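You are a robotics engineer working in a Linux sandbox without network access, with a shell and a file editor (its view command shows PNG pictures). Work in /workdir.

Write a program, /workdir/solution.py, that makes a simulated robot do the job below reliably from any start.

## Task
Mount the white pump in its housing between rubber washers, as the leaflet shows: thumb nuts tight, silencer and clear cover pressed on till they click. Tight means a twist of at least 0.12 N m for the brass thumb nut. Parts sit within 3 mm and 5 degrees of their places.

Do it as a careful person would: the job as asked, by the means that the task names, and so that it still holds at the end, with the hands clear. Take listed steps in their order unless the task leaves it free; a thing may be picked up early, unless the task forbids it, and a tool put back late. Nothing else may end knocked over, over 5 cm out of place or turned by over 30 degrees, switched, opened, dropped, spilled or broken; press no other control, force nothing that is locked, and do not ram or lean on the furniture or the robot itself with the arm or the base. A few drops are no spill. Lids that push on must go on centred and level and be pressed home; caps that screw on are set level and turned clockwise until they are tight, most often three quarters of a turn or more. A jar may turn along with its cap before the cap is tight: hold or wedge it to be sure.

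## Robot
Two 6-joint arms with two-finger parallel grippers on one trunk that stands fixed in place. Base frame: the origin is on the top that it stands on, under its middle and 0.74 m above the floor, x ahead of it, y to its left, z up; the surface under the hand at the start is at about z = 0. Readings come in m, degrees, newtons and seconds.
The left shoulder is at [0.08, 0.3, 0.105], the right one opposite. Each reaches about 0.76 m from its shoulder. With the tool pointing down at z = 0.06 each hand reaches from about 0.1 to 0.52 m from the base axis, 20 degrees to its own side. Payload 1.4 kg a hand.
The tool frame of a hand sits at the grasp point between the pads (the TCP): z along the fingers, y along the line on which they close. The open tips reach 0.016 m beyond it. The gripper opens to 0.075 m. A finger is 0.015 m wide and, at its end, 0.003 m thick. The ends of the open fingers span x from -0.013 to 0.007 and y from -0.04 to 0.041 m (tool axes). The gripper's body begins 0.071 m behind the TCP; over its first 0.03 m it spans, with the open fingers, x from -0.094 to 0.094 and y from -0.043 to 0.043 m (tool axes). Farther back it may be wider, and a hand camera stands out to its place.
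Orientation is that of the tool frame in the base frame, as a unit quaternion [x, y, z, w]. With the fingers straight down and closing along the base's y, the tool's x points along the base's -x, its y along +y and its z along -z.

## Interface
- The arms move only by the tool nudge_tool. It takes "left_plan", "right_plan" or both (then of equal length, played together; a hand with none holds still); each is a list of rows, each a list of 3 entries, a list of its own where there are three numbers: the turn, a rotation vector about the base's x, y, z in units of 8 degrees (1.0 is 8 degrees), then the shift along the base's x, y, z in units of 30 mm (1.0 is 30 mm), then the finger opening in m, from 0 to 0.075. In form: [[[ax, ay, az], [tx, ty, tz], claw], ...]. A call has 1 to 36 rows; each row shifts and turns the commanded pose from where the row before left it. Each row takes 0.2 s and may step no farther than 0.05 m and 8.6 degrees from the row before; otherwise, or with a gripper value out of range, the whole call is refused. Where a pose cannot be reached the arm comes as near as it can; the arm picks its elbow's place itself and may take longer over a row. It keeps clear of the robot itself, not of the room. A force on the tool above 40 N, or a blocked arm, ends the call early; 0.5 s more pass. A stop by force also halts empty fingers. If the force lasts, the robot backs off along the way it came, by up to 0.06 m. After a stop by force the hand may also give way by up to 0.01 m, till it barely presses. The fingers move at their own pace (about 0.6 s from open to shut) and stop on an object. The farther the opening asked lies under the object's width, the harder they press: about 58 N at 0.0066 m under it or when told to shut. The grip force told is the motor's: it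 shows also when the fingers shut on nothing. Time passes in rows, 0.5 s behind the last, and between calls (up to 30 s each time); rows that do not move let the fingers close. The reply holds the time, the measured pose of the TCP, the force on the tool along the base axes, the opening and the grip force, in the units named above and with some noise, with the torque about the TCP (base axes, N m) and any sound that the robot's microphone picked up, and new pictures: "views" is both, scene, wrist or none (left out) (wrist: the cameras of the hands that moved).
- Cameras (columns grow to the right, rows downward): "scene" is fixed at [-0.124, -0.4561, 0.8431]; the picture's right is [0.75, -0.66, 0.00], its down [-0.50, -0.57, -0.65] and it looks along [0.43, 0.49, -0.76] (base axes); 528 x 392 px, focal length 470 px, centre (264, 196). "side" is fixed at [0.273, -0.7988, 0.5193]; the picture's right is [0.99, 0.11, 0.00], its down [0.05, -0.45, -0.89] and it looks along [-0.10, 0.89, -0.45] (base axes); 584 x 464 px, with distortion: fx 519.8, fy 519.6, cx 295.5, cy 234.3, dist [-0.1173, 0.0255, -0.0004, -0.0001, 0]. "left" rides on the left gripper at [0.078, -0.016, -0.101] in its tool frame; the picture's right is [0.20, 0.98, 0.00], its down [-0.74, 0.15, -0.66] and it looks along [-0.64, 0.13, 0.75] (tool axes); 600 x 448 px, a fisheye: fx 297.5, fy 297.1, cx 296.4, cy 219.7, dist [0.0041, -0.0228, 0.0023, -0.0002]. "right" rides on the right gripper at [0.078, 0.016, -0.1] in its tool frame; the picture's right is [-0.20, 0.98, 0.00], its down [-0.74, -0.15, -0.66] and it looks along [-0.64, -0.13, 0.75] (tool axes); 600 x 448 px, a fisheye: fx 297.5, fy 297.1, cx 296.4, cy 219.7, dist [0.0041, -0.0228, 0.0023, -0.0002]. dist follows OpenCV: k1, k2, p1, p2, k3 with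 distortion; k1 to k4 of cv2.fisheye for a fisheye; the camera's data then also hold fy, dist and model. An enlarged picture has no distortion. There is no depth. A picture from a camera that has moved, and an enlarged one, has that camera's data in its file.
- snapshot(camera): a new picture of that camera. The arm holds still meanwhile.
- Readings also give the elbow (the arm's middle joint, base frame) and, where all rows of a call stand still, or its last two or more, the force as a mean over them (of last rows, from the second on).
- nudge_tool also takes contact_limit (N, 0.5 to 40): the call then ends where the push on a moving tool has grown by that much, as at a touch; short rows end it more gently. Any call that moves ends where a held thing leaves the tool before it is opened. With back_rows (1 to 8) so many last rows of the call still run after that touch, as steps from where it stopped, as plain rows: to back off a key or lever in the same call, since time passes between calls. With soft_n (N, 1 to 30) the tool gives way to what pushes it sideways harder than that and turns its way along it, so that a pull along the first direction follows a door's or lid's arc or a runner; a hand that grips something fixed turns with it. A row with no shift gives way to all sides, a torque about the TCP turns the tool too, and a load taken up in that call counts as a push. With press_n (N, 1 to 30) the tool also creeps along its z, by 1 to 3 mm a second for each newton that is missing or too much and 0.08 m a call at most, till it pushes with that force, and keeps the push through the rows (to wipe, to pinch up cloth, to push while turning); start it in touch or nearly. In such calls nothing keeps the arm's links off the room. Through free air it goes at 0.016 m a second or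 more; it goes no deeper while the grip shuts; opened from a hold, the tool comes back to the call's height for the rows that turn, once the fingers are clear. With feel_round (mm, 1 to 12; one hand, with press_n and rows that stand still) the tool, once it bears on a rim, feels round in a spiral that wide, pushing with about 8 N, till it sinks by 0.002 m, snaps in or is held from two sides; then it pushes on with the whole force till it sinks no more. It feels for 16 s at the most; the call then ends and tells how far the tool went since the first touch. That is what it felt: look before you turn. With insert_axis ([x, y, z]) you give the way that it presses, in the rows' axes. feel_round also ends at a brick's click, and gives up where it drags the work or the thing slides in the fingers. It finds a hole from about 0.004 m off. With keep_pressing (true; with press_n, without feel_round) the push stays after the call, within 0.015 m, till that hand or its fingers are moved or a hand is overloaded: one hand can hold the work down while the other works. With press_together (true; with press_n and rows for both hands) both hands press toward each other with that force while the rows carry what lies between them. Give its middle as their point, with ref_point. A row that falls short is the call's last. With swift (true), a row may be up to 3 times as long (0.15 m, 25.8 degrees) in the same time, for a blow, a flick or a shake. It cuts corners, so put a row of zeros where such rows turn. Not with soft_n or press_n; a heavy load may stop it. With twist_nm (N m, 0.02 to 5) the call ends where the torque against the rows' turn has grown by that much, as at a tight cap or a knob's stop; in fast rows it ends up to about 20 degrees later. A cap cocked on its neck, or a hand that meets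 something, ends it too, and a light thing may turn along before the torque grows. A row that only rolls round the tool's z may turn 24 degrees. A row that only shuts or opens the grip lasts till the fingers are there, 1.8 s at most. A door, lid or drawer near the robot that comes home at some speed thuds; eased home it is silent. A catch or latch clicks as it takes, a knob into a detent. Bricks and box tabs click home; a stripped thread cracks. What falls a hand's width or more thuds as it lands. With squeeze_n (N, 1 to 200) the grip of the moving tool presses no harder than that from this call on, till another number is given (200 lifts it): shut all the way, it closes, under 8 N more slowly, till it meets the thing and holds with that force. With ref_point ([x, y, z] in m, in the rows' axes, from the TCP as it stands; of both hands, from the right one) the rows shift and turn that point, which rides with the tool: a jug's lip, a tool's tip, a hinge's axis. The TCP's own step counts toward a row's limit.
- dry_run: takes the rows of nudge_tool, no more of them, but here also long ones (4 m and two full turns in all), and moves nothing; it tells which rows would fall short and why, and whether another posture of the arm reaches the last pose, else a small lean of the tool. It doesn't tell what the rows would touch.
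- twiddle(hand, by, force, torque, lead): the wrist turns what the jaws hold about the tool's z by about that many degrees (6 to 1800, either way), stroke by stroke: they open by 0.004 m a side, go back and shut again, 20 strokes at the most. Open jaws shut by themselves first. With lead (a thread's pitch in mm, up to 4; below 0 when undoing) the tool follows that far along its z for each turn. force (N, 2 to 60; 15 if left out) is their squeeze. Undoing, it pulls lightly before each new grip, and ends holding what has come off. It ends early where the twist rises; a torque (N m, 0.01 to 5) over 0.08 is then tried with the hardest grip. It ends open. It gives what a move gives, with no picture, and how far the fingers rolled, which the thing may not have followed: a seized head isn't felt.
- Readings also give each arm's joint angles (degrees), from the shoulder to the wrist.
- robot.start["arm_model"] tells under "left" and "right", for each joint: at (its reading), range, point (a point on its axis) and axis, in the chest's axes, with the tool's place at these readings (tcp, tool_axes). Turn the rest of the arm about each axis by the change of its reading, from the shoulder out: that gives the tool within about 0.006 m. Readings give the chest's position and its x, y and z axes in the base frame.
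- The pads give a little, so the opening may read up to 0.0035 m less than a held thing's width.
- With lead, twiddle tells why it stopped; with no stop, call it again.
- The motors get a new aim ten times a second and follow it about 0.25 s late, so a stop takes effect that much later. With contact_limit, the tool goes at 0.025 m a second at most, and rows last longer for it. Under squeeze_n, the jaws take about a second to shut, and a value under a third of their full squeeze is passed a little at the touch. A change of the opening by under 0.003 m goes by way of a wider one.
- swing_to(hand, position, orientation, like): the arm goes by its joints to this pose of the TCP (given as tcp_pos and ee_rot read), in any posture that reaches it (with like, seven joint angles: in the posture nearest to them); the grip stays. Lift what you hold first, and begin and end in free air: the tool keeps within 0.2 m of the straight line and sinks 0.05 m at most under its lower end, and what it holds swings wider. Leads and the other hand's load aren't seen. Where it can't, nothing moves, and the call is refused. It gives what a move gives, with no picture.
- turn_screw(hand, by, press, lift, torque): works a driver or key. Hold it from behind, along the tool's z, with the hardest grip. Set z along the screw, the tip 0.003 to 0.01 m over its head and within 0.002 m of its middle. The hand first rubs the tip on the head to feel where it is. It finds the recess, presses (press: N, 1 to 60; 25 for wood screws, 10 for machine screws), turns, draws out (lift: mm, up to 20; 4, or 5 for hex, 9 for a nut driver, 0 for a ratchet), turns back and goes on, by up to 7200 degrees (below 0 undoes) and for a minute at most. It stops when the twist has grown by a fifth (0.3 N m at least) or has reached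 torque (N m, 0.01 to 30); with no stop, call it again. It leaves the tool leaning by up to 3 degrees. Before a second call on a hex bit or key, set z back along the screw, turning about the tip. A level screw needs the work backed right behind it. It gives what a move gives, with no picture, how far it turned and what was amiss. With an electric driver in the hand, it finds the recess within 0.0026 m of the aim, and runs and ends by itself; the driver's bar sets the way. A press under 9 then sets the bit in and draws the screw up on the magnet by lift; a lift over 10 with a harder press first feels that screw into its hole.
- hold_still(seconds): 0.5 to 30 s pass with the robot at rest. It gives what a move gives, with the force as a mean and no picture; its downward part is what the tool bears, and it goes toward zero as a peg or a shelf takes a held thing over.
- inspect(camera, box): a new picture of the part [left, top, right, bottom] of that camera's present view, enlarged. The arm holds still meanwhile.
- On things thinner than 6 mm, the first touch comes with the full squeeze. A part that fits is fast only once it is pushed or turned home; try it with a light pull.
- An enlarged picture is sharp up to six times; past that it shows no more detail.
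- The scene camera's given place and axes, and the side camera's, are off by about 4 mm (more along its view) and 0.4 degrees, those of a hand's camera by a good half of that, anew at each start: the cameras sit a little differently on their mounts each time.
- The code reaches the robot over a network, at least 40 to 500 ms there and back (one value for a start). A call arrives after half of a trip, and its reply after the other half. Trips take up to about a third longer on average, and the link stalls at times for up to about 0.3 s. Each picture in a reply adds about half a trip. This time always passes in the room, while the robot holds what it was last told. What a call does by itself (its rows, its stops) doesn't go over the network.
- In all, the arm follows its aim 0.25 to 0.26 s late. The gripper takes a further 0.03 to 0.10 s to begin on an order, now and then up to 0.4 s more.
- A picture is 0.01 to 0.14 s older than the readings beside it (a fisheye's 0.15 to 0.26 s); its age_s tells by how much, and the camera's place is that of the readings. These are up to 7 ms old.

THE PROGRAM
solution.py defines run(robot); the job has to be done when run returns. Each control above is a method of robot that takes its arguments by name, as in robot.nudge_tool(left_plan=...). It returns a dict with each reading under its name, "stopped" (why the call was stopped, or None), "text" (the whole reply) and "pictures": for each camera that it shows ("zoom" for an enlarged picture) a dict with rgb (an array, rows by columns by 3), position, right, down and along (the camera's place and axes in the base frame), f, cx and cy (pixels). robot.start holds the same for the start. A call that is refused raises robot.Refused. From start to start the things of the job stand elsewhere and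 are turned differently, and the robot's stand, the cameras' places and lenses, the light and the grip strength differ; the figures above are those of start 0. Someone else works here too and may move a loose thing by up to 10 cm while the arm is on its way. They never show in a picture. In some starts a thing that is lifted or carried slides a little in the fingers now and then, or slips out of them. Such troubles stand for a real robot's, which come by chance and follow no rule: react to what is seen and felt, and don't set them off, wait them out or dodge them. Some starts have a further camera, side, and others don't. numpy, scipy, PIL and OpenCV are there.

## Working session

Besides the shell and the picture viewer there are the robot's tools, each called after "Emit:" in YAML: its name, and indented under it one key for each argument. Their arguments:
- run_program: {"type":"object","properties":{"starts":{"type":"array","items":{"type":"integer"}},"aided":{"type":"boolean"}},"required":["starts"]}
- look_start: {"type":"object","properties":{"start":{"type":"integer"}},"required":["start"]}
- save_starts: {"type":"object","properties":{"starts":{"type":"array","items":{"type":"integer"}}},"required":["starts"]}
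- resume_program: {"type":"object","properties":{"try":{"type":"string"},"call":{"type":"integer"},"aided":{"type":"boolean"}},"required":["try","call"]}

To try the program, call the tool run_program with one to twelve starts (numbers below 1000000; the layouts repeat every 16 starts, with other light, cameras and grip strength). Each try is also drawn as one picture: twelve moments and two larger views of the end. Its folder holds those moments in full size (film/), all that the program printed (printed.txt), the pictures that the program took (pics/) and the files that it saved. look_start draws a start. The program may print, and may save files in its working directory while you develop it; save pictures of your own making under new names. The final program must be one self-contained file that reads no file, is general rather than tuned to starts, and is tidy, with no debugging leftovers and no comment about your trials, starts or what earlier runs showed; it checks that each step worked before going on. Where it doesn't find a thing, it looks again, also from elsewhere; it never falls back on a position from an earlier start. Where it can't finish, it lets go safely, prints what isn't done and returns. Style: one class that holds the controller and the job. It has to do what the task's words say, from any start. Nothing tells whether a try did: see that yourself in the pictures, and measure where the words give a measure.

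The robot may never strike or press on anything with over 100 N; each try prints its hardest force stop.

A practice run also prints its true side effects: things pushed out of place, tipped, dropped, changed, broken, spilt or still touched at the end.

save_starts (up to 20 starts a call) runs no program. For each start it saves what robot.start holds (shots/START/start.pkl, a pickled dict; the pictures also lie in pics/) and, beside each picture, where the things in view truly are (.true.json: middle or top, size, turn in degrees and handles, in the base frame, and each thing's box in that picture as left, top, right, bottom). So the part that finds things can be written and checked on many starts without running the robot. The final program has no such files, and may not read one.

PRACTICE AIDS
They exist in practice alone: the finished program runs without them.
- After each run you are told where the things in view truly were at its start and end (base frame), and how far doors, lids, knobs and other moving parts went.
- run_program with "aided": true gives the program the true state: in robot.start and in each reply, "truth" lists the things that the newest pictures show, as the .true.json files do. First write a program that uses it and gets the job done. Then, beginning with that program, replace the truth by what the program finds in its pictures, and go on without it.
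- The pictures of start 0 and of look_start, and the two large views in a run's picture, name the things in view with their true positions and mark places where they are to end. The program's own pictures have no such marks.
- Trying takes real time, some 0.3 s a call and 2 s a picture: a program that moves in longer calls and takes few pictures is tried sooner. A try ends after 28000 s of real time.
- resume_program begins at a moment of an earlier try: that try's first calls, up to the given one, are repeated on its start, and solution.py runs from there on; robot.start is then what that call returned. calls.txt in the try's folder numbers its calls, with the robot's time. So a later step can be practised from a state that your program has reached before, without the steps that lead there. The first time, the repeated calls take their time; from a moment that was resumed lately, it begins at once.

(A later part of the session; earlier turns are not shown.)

View /workdir/tmp/scenes0.png

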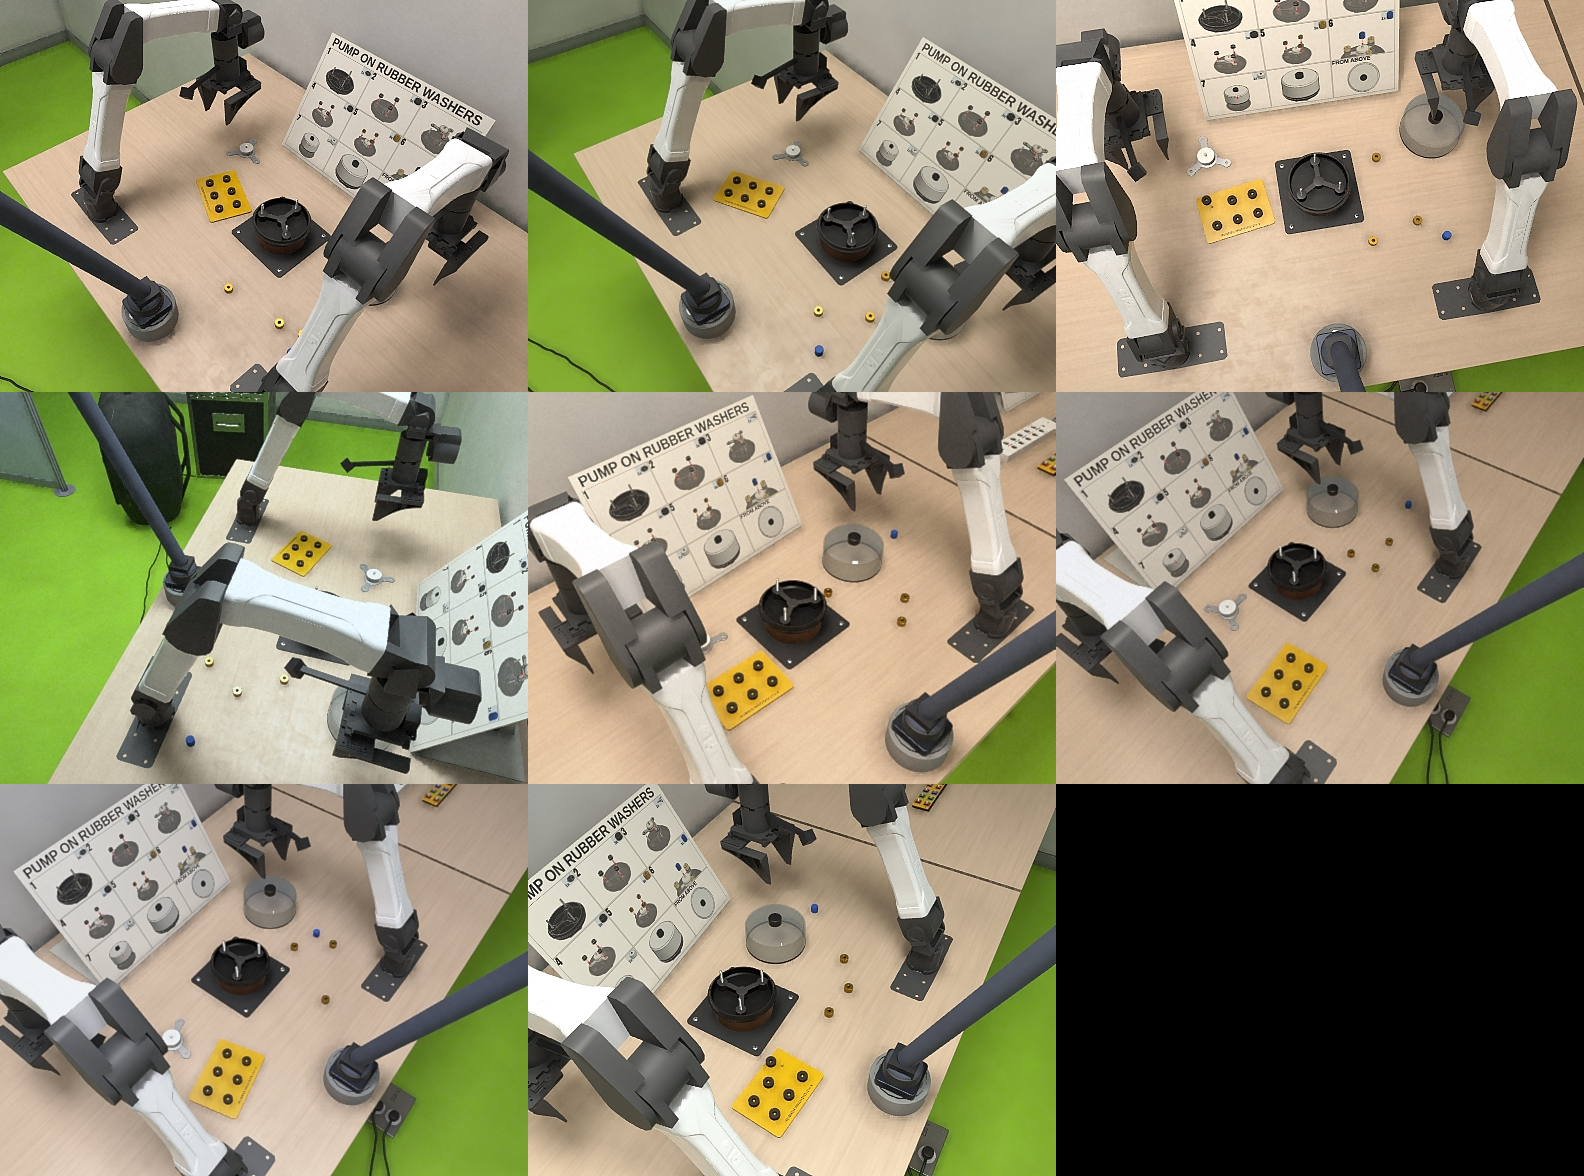

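View /workdir/tmp/scenes1.png

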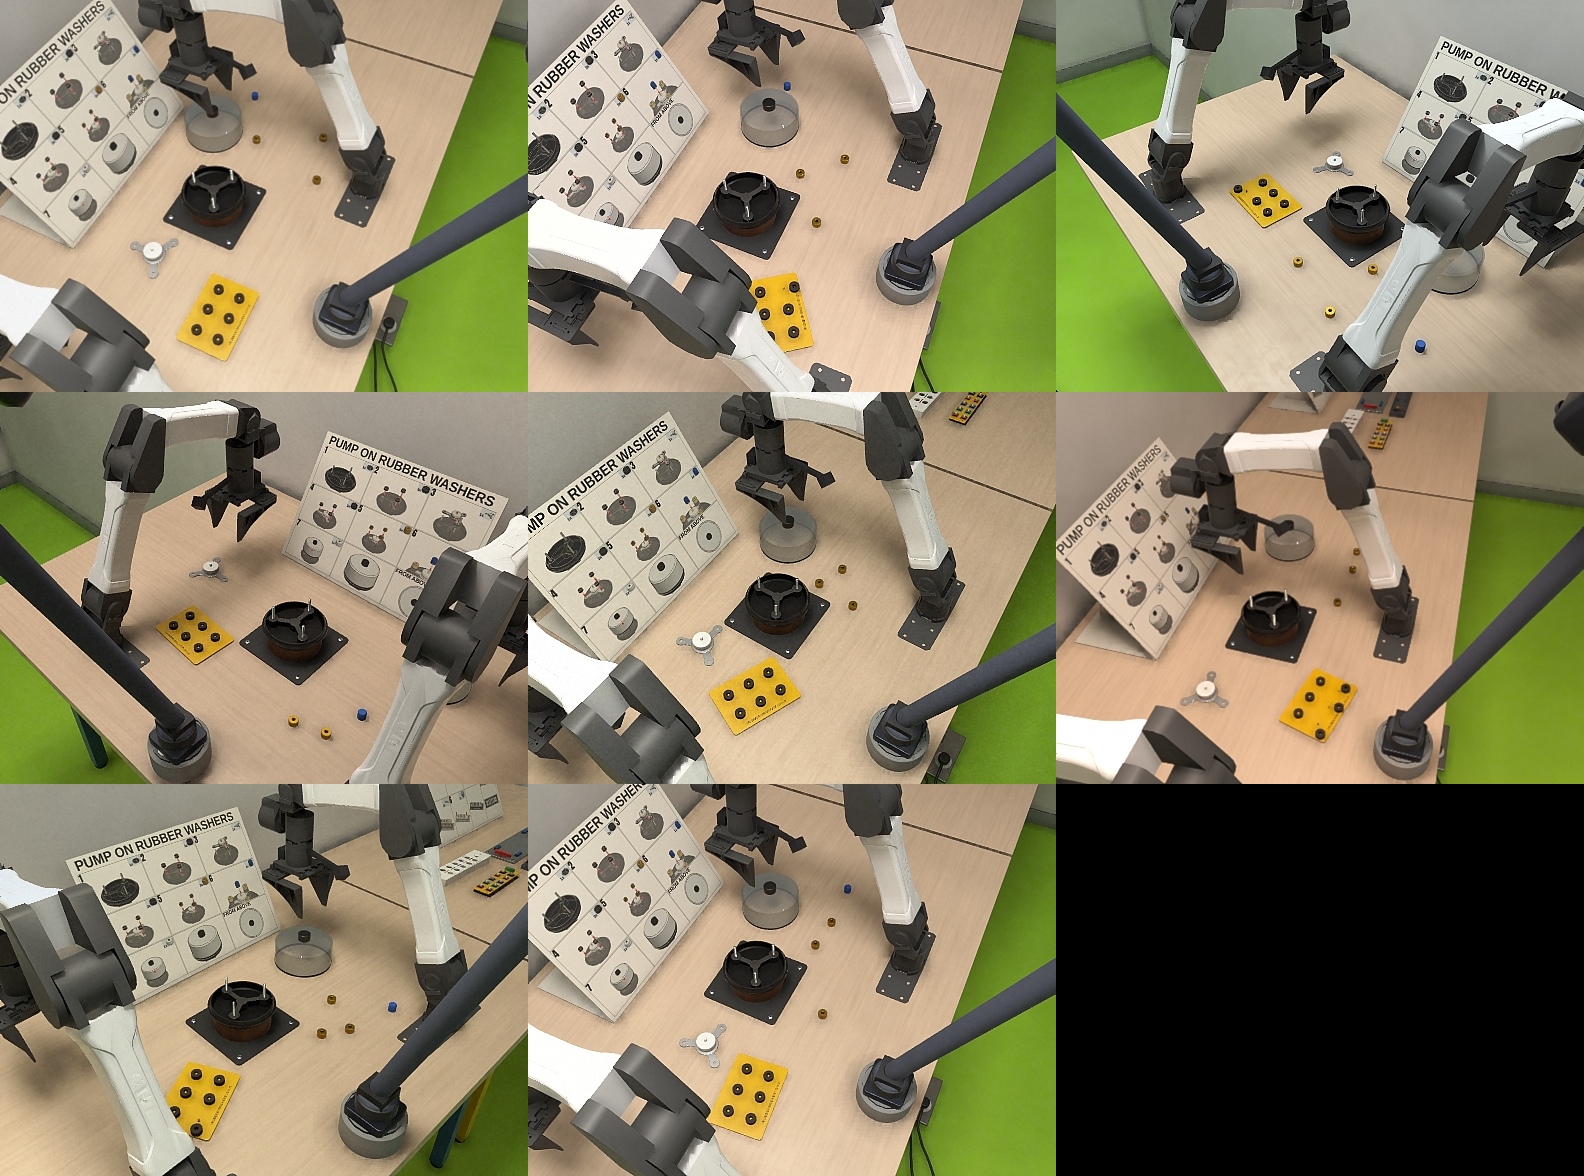

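```bash
cd /workdir; cat > solution.py <<'EOF'
import numpy as np
def run(robot):
    # start 2 scene, leaflet
    for box in ([120,0,240,90],[230,0,350,90],[120,50,240,140],[230,40,350,130],[215,140,315,240],[120,125,190,185],[135,175,225,250]):
        r=robot.inspect(camera='scene',box=box)
        z=r['pictures']['zoom']
        print({k:(v if k!='rgb' else v.shape) for k,v in z.items()}, r['t'])
        print(r['text'])
EOF
cat > /tmp/p.py <<'EOF'
import json
for i in range(16):
    t=json.load(open(f'/workdir/shots/{i}/pics/000_scene.true.json'))
    print(i,[(th['centre'],th['foot_top_z'],th['tilt']) for th in t['things'] if 'rubber' in th['name']])
EOF
python3 /tmp/p.py
```

```text
0 [([0.292, 0.201, 0.01], [0.005, 0.014], 0), ([0.276, 0.162, 0.01], [0.005, 0.014], 0), ([0.26, 0.123, 0.01], [0.005, 0.014], 0), ([0.331, 0.185, 0.01], [0.005, 0.014], 0), ([0.314, 0.146, 0.01], [0.005, 0.014], 0), ([0.298, 0.107, 0.01], [0.005, 0.014], 0)]
1 [([0.182, 0.235, 0.01], [0.005, 0.014], 0), ([0.204, 0.199, 0.01], [0.005, 0.014], 0), ([0.226, 0.164, 0.01], [0.005, 0.014], 0), ([0.218, 0.257, 0.01], [0.005, 0.014], 0), ([0.24, 0.221, 0.01], [0.005, 0.014], 0), ([0.262, 0.186, 0.01], [0.005, 0.014], 0)]
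2 [([0.28, 0.191, 0.01], [0.005, 0.014], 0), ([0.286, 0.149, 0.01], [0.005, 0.014], 0), ([0.292, 0.108, 0.01], [0.005, 0.014], 0), ([0.336, 0.206, 0.01], [0.005, 0.014], 0), ([0.327, 0.155, 0.01], [0.005, 0.014], 0), ([0.333, 0.114, 0.01], [0.005, 0.014], 0)]
3 [([0.228, 0.25, 0.01], [0.005, 0.014], 0), ([0.213, 0.21, 0.01], [0.005, 0.014], 0), ([0.198, 0.171, 0.01], [0.005, 0.014], 0), ([0.267, 0.235, 0.01], [0.005, 0.014], 0), ([0.252, 0.196, 0.01], [0.005, 0.014], 0), ([0.238, 0.156, 0.01], [0.005, 0.014], 0)]
4 [([0.244, 0.184, 0.01], [0.005, 0.014], 0), ([0.241, 0.142, 0.01], [0.005, 0.014], 0), ([0.239, 0.1, 0.01], [0.005, 0.014], 0), ([0.286, 0.181, 0.01], [0.005, 0.014], 0), ([0.283, 0.14, 0.01], [0.005, 0.014], 0), ([0.281, 0.098, 0.01], [0.005, 0.014], 0)]
5 [([0.166, 0.175, 0.01], [0.005, 0.014], 0), ([0.169, 0.133, 0.01], [0.005, 0.014], 0), ([0.171, 0.091, 0.01], [0.005, 0.014], 0), ([0.208, 0.178, 0.01], [0.005, 0.014], 0), ([0.21, 0.136, 0.01], [0.005, 0.014], 0), ([0.213, 0.094, 0.01], [0.005, 0.014], 0)]
6 [([0.16, 0.171, 0.01], [0.005, 0.014], 0), ([0.17, 0.131, 0.01], [0.005, 0.014], 0), ([0.18, 0.09, 0.01], [0.005, 0.014], 0), ([0.201, 0.181, 0.01], [0.005, 0.014], 0), ([0.211, 0.14, 0.01], [0.005, 0.014], 0), ([0.221, 0.1, 0.01], [0.005, 0.014], 0)]
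7 [([0.157, 0.144, 0.01], [0.005, 0.014], 0), ([0.154, 0.102, 0.01], [0.005, 0.014], 0), ([0.15, 0.06, 0.01], [0.005, 0.014], 0), ([0.199, 0.14, 0.01], [0.005, 0.014], 0), ([0.196, 0.098, 0.01], [0.005, 0.014], 0), ([0.213, 0.061, 0.01], [0.005, 0.014], 0)]
8 [([0.178, 0.128, 0.01], [0.005, 0.014], 0), ([0.179, 0.086, 0.01], [0.005, 0.014], 0), ([0.18, 0.044, 0.01], [0.005, 0.014], 0), ([0.22, 0.129, 0.01], [0.005, 0.014], 0), ([0.221, 0.087, 0.01], [0.005, 0.014], 0), ([0.222, 0.045, 0.01], [0.005, 0.014], 0)]
9 [([0.143, 0.171, 0.01], [0.005, 0.014], 0), ([0.167, 0.137, 0.01], [0.005, 0.014], 0), ([0.174, 0.094, 0.01], [0.005, 0.014], 0), ([0.177, 0.195, 0.01], [0.005, 0.014], 0), ([0.201, 0.161, 0.01], [0.005, 0.014], 0), ([0.226, 0.127, 0.01], [0.005, 0.014], 0)]
10 [([0.179, 0.212, 0.01], [0.005, 0.014], 0), ([0.192, 0.155, 0.01], [0.005, 0.014], 0), ([0.192, 0.113, 0.01], [0.005, 0.014], 0), ([0.234, 0.198, 0.01], [0.005, 0.014], 0), ([0.234, 0.156, 0.01], [0.005, 0.014], 0), ([0.234, 0.114, 0.01], [0.005, 0.014], 0)]
11 [([0.18, 0.236, 0.01], [0.005, 0.014], 0), ([0.177, 0.194, 0.01], [0.005, 0.014], 0), ([0.174, 0.152, 0.01], [0.005, 0.014], 0), ([0.222, 0.233, 0.01], [0.005, 0.014], 0), ([0.219, 0.191, 0.01], [0.005, 0.014], 0), ([0.216, 0.149, 0.01], [0.005, 0.014], 0)]
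12 [([0.253, 0.101, 0.01], [0.005, 0.014], 0), ([0.236, 0.063, 0.01], [0.005, 0.014], 0), ([0.219, 0.025, 0.01], [0.005, 0.014], 0), ([0.292, 0.084, 0.01], [0.005, 0.014], 0), ([0.274, 0.046, 0.01], [0.005, 0.014], 0), ([0.257, 0.008, 0.01], [0.005, 0.014], 0)]
13 [([0.148, 0.006, 0.01], [0.005, 0.014], 0), ([0.129, -0.057, 0.01], [0.005, 0.014], 0), ([0.128, -0.103, 0.01], [0.005, 0.014], 0), ([0.199, -0.025, 0.01], [0.005, 0.014], 0), ([0.189, -0.066, 0.01], [0.005, 0.014], 0), ([0.179, -0.106, 0.01], [0.005, 0.014], 0)]
14 [([0.181, 0.198, 0.01], [0.005, 0.014], 0), ([0.214, 0.146, 0.01], [0.005, 0.014], 0), ([0.234, 0.109, 0.01], [0.005, 0.014], 0), ([0.231, 0.203, 0.01], [0.005, 0.014], 0), ([0.251, 0.166, 0.01], [0.005, 0.014], 0), ([0.271, 0.129, 0.01], [0.005, 0.014], 0)]
15 [([0.189, 0.143, 0.01], [0.005, 0.014], 0), ([0.194, 0.102, 0.01], [0.005, 0.014], 0), ([0.199, 0.06, 0.01], [0.005, 0.014], 0), ([0.231, 0.148, 0.01], [0.005, 0.014], 0), ([0.236, 0.107, 0.01], [0.005, 0.014], 0), ([0.24, 0.065, 0.01], [0.005, 0.014], 0)]
```

Emit:
run_program:
  starts: [2]
  aided: true

```text
start 2: the program crashed; ended at 0 s after 1 calls; force stops 0; side effects: none; picture: runs/002_start2/film.png
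truly, at the start (base frame, m): thick rubber washer middle [0.28, 0.191, 0.01], turned -82.0 degrees; thick rubber washer middle [0.286, 0.149, 0.01], turned -82.0 degrees; thick rubber washer middle [0.292, 0.108, 0.01], turned -82.0 degrees; thick rubber washer middle [0.336, 0.206, 0.01], turned -82.0 degrees; thick rubber washer middle [0.327, 0.155, 0.01], turned -82.0 degrees; thick rubber washer middle [0.333, 0.114, 0.01], turned -82.0 degrees; white pump middle [0.442, 0.198, 0.012], turned -84.0 degrees; brass thumb nut middle [0.371, -0.15, 0.006], turned -106.0 degrees; brass thumb nut middle [0.197, -0.107, 0.006], turned -55.0 degrees; brass thumb nut middle [0.223, -0.203, 0.006], turned 146.0 degrees; blue silencer middle [0.183, -0.252, 0.008], turned -96.0 degrees; clear pump cover middle [0.414, -0.275, 0.036], turned -112.0 degrees; yellow washer carrier middle [0.307, 0.152, 0.006], turned -82.0 degrees; black pump housing middle [0.32, -0.02, 0.056], turned -90.0 degrees; leaflet middle [0.614, -0.02, 0.133], turned -90.0 degrees
truly, at the end (base frame, m): thick rubber washer middle [0.28, 0.191, 0.01], turned -82.0 degrees; thick rubber washer middle [0.286, 0.149, 0.01], turned -82.0 degrees; thick rubber washer middle [0.292, 0.108, 0.01], turned -82.0 degrees; thick rubber washer middle [0.336, 0.206, 0.01], turned -82.0 degrees; thick rubber washer middle [0.327, 0.155, 0.01], turned -82.0 degrees; thick rubber washer middle [0.333, 0.114, 0.01], turned -82.0 degrees; white pump middle [0.442, 0.198, 0.012], turned -84.0 degrees; brass thumb nut middle [0.371, -0.15, 0.006], turned -106.0 degrees; brass thumb nut middle [0.197, -0.107, 0.006], turned -55.0 degrees; brass thumb nut middle [0.223, -0.203, 0.006], turned 146.0 degrees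; blue silencer middle [0.183, -0.252, 0.008], turned -96.0 degrees; clear pump cover middle [0.414, -0.275, 0.036], turned -112.0 degrees; yellow washer carrier middle [0.307, 0.152, 0.006], turned -82.0 degrees; black pump housing middle [0.32, -0.02, 0.056], turned -90.0 degrees; leaflet middle [0.614, -0.02, 0.133], turned -90.0 degrees
Traceback (most recent call last):
  File "solution.py", line 7, in run
    print({k:(v if k!='rgb' else v.shape) for k,v in z.items()}, r['t'])
                                                                 ~^^^^^
KeyError: 't'
```

Emit:
look_start:
  start: 2

```text
t: 0.0
left_tcp_pos: [0.3986, 0.296, 0.1104]
left_ee_rot: [0.001, 1.0, -0.004, -0.007]
left_ft_force: [0.2, -0.4, 0.7]
left_ft_torque: [0.02, -0.01, 0.0]
left_grip_width: 0.075
left_grasp_force: 0.0
left_joint angles: [0.4, 25.6, 0.0, 76.6, 78.7, 89.5, 0.3]
left_elbow: [0.1938, 0.2989, 0.343]
right_tcp_pos: [0.3983, -0.2963, 0.1173]
right_ee_rot: [0.0, 1.0, 0.003, -0.015]
right_ft_force: [-1.5, -0.2, -0.5]
right_ft_torque: [0.03, 0.01, 0.01]
right_grip_width: 0.075
right_grasp_force: 0.0
right_joint angles: [0.4, 26.5, 0.0, 73.9, 81.3, 89.7, 0.4]
right_elbow: [0.1979, -0.299, 0.341]
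chest position: [0.0001, 0.0, 0.1048]
chest axes: [[1.0, 0.0, 0.0], [0.0, 1.0, 0.0], [0.0, 0.0, 1.0]]
pictures: runs/003_start2/pics/000_scene.png, runs/003_start2/pics/000_right.png, runs/003_start2/pics/000_left.png, runs/003_start2/pics/000_side.png
```

```bash
cd /workdir; sed -i "s/, r\['t'\])/, list(r))/" solution.py; ls runs/*
```

```text
runs/002_start2:
calls.txt
film
film.png
pics
printed.txt
solution.py

runs/003_start2:
pics
```

Emit:
run_program:
  starts: [2]
  aided: true

```text
start 2: the program ran to its end; ended at 3 s after 7 calls; force stops 0; side effects: none; picture: runs/004_start2/film.png
truly, at the start (base frame, m): thick rubber washer middle [0.28, 0.191, 0.01], turned -82.0 degrees; thick rubber washer middle [0.286, 0.149, 0.01], turned -82.0 degrees; thick rubber washer middle [0.292, 0.108, 0.01], turned -82.0 degrees; thick rubber washer middle [0.336, 0.206, 0.01], turned -82.0 degrees; thick rubber washer middle [0.327, 0.155, 0.01], turned -82.0 degrees; thick rubber washer middle [0.333, 0.114, 0.01], turned -82.0 degrees; white pump middle [0.442, 0.198, 0.012], turned -84.0 degrees; brass thumb nut middle [0.371, -0.15, 0.006], turned -106.0 degrees; brass thumb nut middle [0.197, -0.107, 0.006], turned -55.0 degrees; brass thumb nut middle [0.223, -0.203, 0.006], turned 146.0 degrees; blue silencer middle [0.183, -0.252, 0.008], turned -96.0 degrees; clear pump cover middle [0.414, -0.275, 0.036], turned -112.0 degrees; yellow washer carrier middle [0.307, 0.152, 0.006], turned -82.0 degrees; black pump housing middle [0.32, -0.02, 0.056], turned -90.0 degrees; leaflet middle [0.614, -0.02, 0.133], turned -90.0 degrees
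truly, at the end (base frame, m): thick rubber washer middle [0.28, 0.191, 0.01], turned -82.0 degrees; thick rubber washer middle [0.286, 0.149, 0.01], turned -82.0 degrees; thick rubber washer middle [0.292, 0.108, 0.01], turned -82.0 degrees; thick rubber washer middle [0.336, 0.206, 0.01], turned -82.0 degrees; thick rubber washer middle [0.327, 0.155, 0.01], turned -82.0 degrees; thick rubber washer middle [0.333, 0.114, 0.01], turned -82.0 degrees; white pump middle [0.442, 0.198, 0.012], turned -84.0 degrees; brass thumb nut middle [0.371, -0.15, 0.006], turned -106.0 degrees; brass thumb nut middle [0.197, -0.107, 0.006], turned -55.0 degrees; brass thumb nut middle [0.223, -0.203, 0.006], turned 146.0 degrees; blue silencer middle [0.183, -0.252, 0.008], turned -96.0 degrees; clear pump cover middle [0.414, -0.275, 0.036], turned -112.0 degrees; yellow washer carrier middle [0.307, 0.152, 0.006], turned -82.0 degrees; black pump housing middle [0.32, -0.02, 0.056], turned -90.0 degrees; leaflet middle [0.614, -0.02, 0.133], turned -90.0 degrees
 'text', '4.36 times; it has an f, cx and cy of its own', 'truth', 'pictures']
4.36 times; it has an f, cx and cy of its own
{'position': array([-0.0435,  0.0439,  1.0264]), 'right': array([-0.1699, -0.9855,  0.    ]), 'down': array([-0.9271,  0.1598, -0.339 ]), 'along': array([ 0.3341, -0.0576, -0.9408]), 'f': 2337.0, 'cx': 150.8, 'cy': 853.7, 'age_s': 0.087, 'rgb': (392, 528, 3)} ['stopped', 'text', '4.36 times; it has an f, cx and cy of its own', 'truth', 'pictures']
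4.36 times; it has an f, cx and cy of its own
{'position': array([-0.0435,  0.0439,  1.0264]), 'right': array([-0.1699, -0.9855,  0.    ]), 'down': array([-0.9271,  0.1598, -0.339 ]), 'along': array([ 0.3341, -0.0576, -0.9408]), 'f': 2337.0, 'cx': 629.9, 'cy': 635.9, 'age_s': 0.047, 'rgb': (392, 528, 3)} ['stopped', 'text', '4.36 times; it has an f, cx and cy of its own', 'truth', 'pictures']
4.36 times; it has an f, cx and cy of its own
{'position': array([-0.0435,  0.0439,  1.0264]), 'right': array([-0.1699, -0.9855,  0.    ]), 'down': array([-0.9271,  0.1598, -0.339 ]), 'along': array([ 0.3341, -0.0576, -0.9408]), 'f': 2337.0, 'cx': 150.8, 'cy': 679.5, 'age_s': 0.101, 'rgb': (392, 528, 3)} ['stopped', 'text', '4.36 times; it has an f, cx and cy of its own', 'truth', 'pictures']
4.36 times; it has an f, cx and cy of its own
{'position': array([-0.0435,  0.0439,  1.0264]), 'right': array([-0.1699, -0.9855,  0.    ]), 'down': array([-0.9271,  0.1598, -0.339 ]), 'along': array([ 0.3341, -0.0576, -0.9408]), 'f': 2103.3, 'cx': 260.1, 'cy': 219.5, 'age_s': 0.079, 'rgb': (392, 528, 3)} ['stopped', 'text', '3.92 times; it has an f, cx and cy of its own', 'truth', 'pictures']
3.92 times; it has an f, cx and cy of its own
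{'position': array([-0.0435,  0.0439,  1.0264]), 'right': array([-0.1699, -0.9855,  0.    ]), 'down': array([-0.9271,  0.1598, -0.339 ]), 'along': array([ 0.3341, -0.0576, -0.9408]), 'f': 3505.5, 'cx': 976.1, 'cy': 463.9, 'age_s': 0.05, 'rgb': (392, 528, 3)} ['stopped', 'text', '6.53 times; it has an f, cx and cy of its own', 'truth', 'pictures']
6.53 times; it has an f, cx and cy of its own
{'position': array([-0.0435,  0.0439,  1.0264]), 'right': array([-0.1699, -0.9855,  0.    ]), 'down': array([-0.9271,  0.1598, -0.339 ]), 'along': array([ 0.3341, -0.0576, -0.9408]), 'f': 2804.4, 'cx': 703.0, 'cy': 109.8, 'age_s': 0.047, 'rgb': (392, 528, 3)} ['stopped', 'text', '5.23 times; it has an f, cx and cy of its own', 'truth', 'pictures']
5.23 times; it has an f, cx and cy of its own
```

View /workdir/runs/003_start2/pics/000_scene.png

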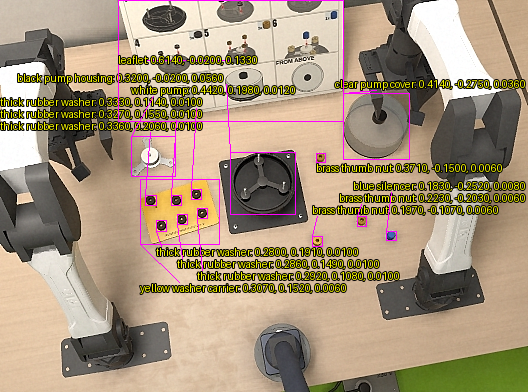

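```bash
cd /workdir; ls runs/004_start2/pics; cat > mos.py <<'EOF'
import sys, cv2, numpy as np
def mosaic(files, out, cols=3, scale=1.0, label=True):
    ims=[cv2.imread(f) if isinstance(f,str) else f for f in files]
    ims=[cv2.resize(i,None,fx=scale,fy=scale,interpolation=cv2.INTER_AREA if scale<1 else cv2.INTER_CUBIC) for i in ims]
    H=max(i.shape[0] for i in ims); W=max(i.shape[1] for i in ims)
    rows=(len(ims)+cols-1)//cols
    m=np.zeros((H*rows,W*cols,3),np.uint8)
    for j,im in enumerate(ims):
        im=im.copy()
        if label and isinstance(files[j],str):
            cv2.putText(im,files[j].split('/')[-1],(4,14),cv2.FONT_HERSHEY_SIMPLEX,0.45,(0,0,255),1)
        m[(j//cols)*H:(j//cols)*H+im.shape[0],(j%cols)*W:(j%cols)*W+im.shape[1]]=im
    cv2.imwrite(out,m)
if __name__=='__main__':
    mosaic(sys.argv[4:],sys.argv[1],int(sys.argv[2]),float(sys.argv[3]))
EOF
python3 mos.py tmp/m.png 3 1 runs/004_start2/pics/*zoom*.png
```

```text
000_left.json
000_left.png
000_right.json
000_right.png
000_scene.json
000_scene.png
000_side.json
000_side.png
001_zoom.json
001_zoom.png
002_zoom.json
002_zoom.png
003_zoom.json
003_zoom.png
004_zoom.json
004_zoom.png
005_zoom.json
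005_zoom.png
006_zoom.json
006_zoom.png
007_zoom.json
007_zoom.png
```

View /workdir/tmp/m.png

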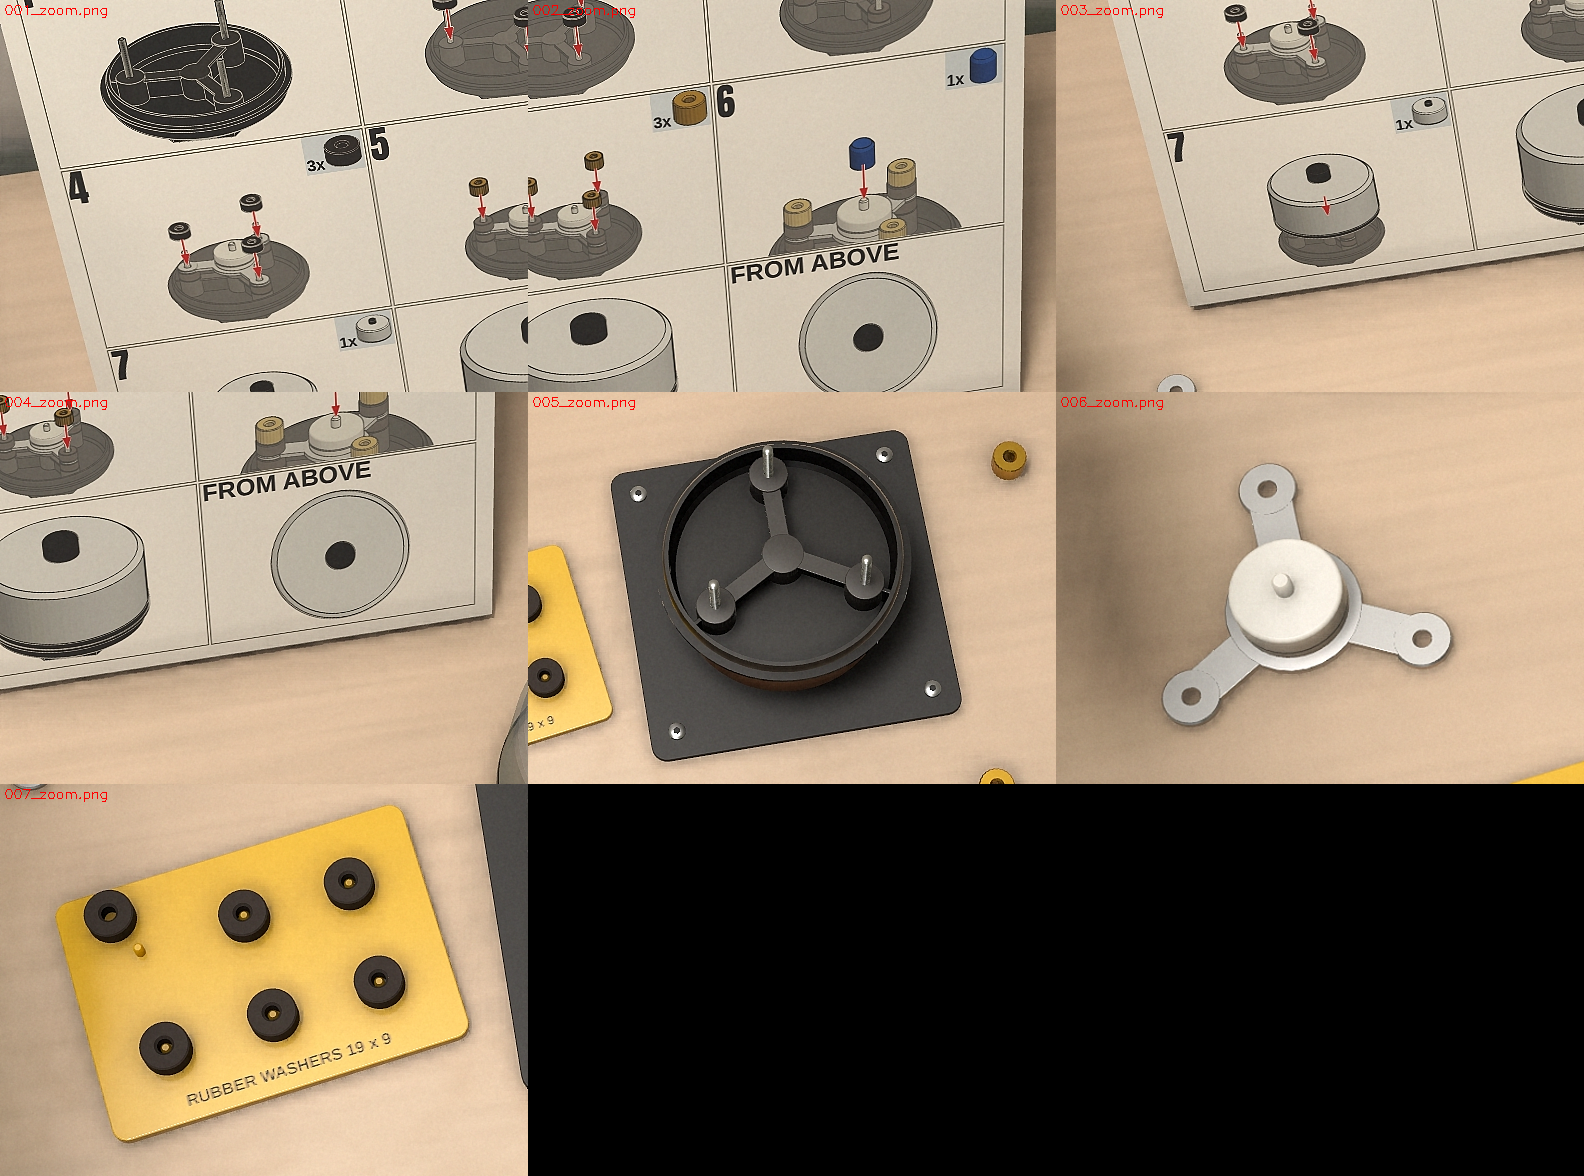

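Emit:
run_program:
  starts: [2]
  aided: true

```text
start 2: the program ran to its end; ended at 65 s after 65 calls; force stops 0; side effects: none; picture: runs/005_start2/film.png
truly, at the start (base frame, m): thick rubber washer middle [0.28, 0.191, 0.01], turned -82.0 degrees; thick rubber washer middle [0.286, 0.149, 0.01], turned -82.0 degrees; thick rubber washer middle [0.292, 0.108, 0.01], turned -82.0 degrees; thick rubber washer middle [0.336, 0.206, 0.01], turned -82.0 degrees; thick rubber washer middle [0.327, 0.155, 0.01], turned -82.0 degrees; thick rubber washer middle [0.333, 0.114, 0.01], turned -82.0 degrees; white pump middle [0.442, 0.198, 0.012], turned -84.0 degrees; brass thumb nut middle [0.371, -0.15, 0.006], turned -106.0 degrees; brass thumb nut middle [0.197, -0.107, 0.006], turned -55.0 degrees; brass thumb nut middle [0.223, -0.203, 0.006], turned 146.0 degrees; blue silencer middle [0.183, -0.252, 0.008], turned -96.0 degrees; clear pump cover middle [0.414, -0.275, 0.036], turned -112.0 degrees; yellow washer carrier middle [0.307, 0.152, 0.006], turned -82.0 degrees; black pump housing middle [0.32, -0.02, 0.056], turned -90.0 degrees; leaflet middle [0.614, -0.02, 0.133], turned -90.0 degrees
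truly, at the end (base frame, m): thick rubber washer middle [0.28, 0.191, 0.01], turned -82.0 degrees; thick rubber washer middle [0.286, 0.149, 0.01], turned -82.0 degrees; thick rubber washer middle [0.292, 0.108, 0.01], turned -82.0 degrees; thick rubber washer middle [0.336, 0.206, 0.01], turned -82.0 degrees; thick rubber washer middle [0.327, 0.155, 0.01], turned -82.0 degrees; thick rubber washer middle [0.333, 0.114, 0.01], turned -82.0 degrees; white pump middle [0.442, 0.198, 0.012], turned -84.0 degrees; brass thumb nut middle [0.371, -0.15, 0.006], turned -106.0 degrees; brass thumb nut middle [0.197, -0.107, 0.006], turned -55.0 degrees; brass thumb nut middle [0.223, -0.203, 0.006], turned 146.0 degrees; blue silencer middle [0.183, -0.252, 0.008], turned -96.0 degrees; clear pump cover middle [0.414, -0.275, 0.036], turned -112.0 degrees; black pump housing middle [0.32, -0.02, 0.056], turned -90.0 degrees; yellow washer carrier middle [0.307, 0.152, 0.006], turned -82.0 degrees; leaflet middle [0.614, -0.02, 0.133], turned -90.0 degrees
lt': 0, 'foot_top_z': [0.005, 0.014]}, {'name': 'thick rubber washer', 'centre': [0.327, 0.155, 0.01], 'size': [0.019, 0.019, 0.009], 'yaw': -82.0, 'tilt': 0, 'foot_top_z': [0.005, 0.014]}, {'name': 'thick rubber washer', 'centre': [0.333, 0.114, 0.01], 'size': [0.019, 0.019, 0.009], 'yaw': -82.0, 'tilt': 0, 'foot_top_z': [0.005, 0.014]}, {'name': 'white pump', 'centre': [0.442, 0.198, 0.012], 'size': [0.093, 0.084, 0.024], 'yaw': -84.0, 'tilt': 0, 'foot_top_z': [0.0, 0.024]}, {'name': 'brass thumb nut', 'centre': [0.371, -0.15, 0.006], 'size': [0.018, 0.018, 0.012], 'yaw': -106.0, 'tilt': 0, 'foot_top_z': [0.0, 0.012]}, {'name': 'brass thumb nut', 'centre': [0.197, -0.107, 0.006], 'size': [0.018, 0.018, 0.012], 'yaw': -55.0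, 'tilt': 0, 'foot_top_z': [0.0, 0.012]}, {'name': 'brass thumb nut', 'centre': [0.223, -0.203, 0.006], 'size': [0.018, 0.018, 0.012], 'yaw': 146.0, 'tilt': 0, 'foot_top_z': [0.0, 0.012]}, {'name': 'blue silencer', 'centre': [0.183, -0.252, 0.008], 'size': [0.016, 0.016, 0.016], 'yaw': -96.0, 'tilt': 0, 'foot_top_z': [0.0, 0.016]}, {'name': 'clear pump cover', 'centre': [0.414, -0.275, 0.036], 'size': [0.127, 0.127, 0.072], 'yaw': -112.0, 'tilt': 0, 'foot_top_z': [0.0, 0.073]}, {'name': 'black pump housing', 'centre': [0.32, -0.02, 0.056], 'size': [0.128, 0.128, 0.064], 'yaw': -90.0, 'tilt': 0, 'foot_top_z': [0.024, 0.089]}, {'name': 'yellow washer carrier', 'centre': [0.307, 0.152, 0.006], 'size': [0.14, 0.1, 0.011], 'yaw': -82.0, 'tilt': 0, 'foot_top_z': [0.0, 0.011]}, {'name': 'leaflet', 'centre': [0.614, -0.02, 0.133], 'size': [0.42, 0.193, 0.265], 'yaw': -90.0, 'tilt': 0, 'foot_top_z': [0.0, 0.265]}]
0.70 times; it has an f, cx and cy of its own {'position': array([ 0.2643, -0.0674,  0.2025]), 'right': array([ 2.039e-01,  9.790e-01, -5.000e-04]), 'down': array([ 0.7515, -0.1562,  0.6409]), 'along': array([ 0.6273, -0.1311, -0.7676]), 'f': 208.1, 'cx': 446.0, 'cy': 446.0, 'age_s': 0.206}
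 [0. 0. 0.] [0. 0. 0.] 62.3 [0.3406, -0.0842, 0.0999] [ 0.46  1.38 -0.34] [1.8, 1.2, 0.4] [33.1, 27.3, 0.0, 76.6, 77.0, 88.9, 33.4] None
 [0. 0. 0.] [0. 0. 0.] 64.2 [0.3407, -0.0841, 0.1004] [ 0.46  1.15 -0.34] [1.8, 1.4, 1.1] [33.1, 27.2, 0.0, 76.7, 76.9, 88.9, 33.4] None
5.76 times; it has an f, cx and cy of its own {'position': array([ 0.2644, -0.068 ,  0.203 ]), 'right': array([0.2047, 0.9788, 0.003 ]), 'down': array([ 0.7509, -0.1589,  0.641 ]), 'along': array([ 0.6279, -0.129 , -0.7675]), 'f': 1712.9, 'cx': 277.6, 'cy': 612.1, 'age_s': 0.236}
```

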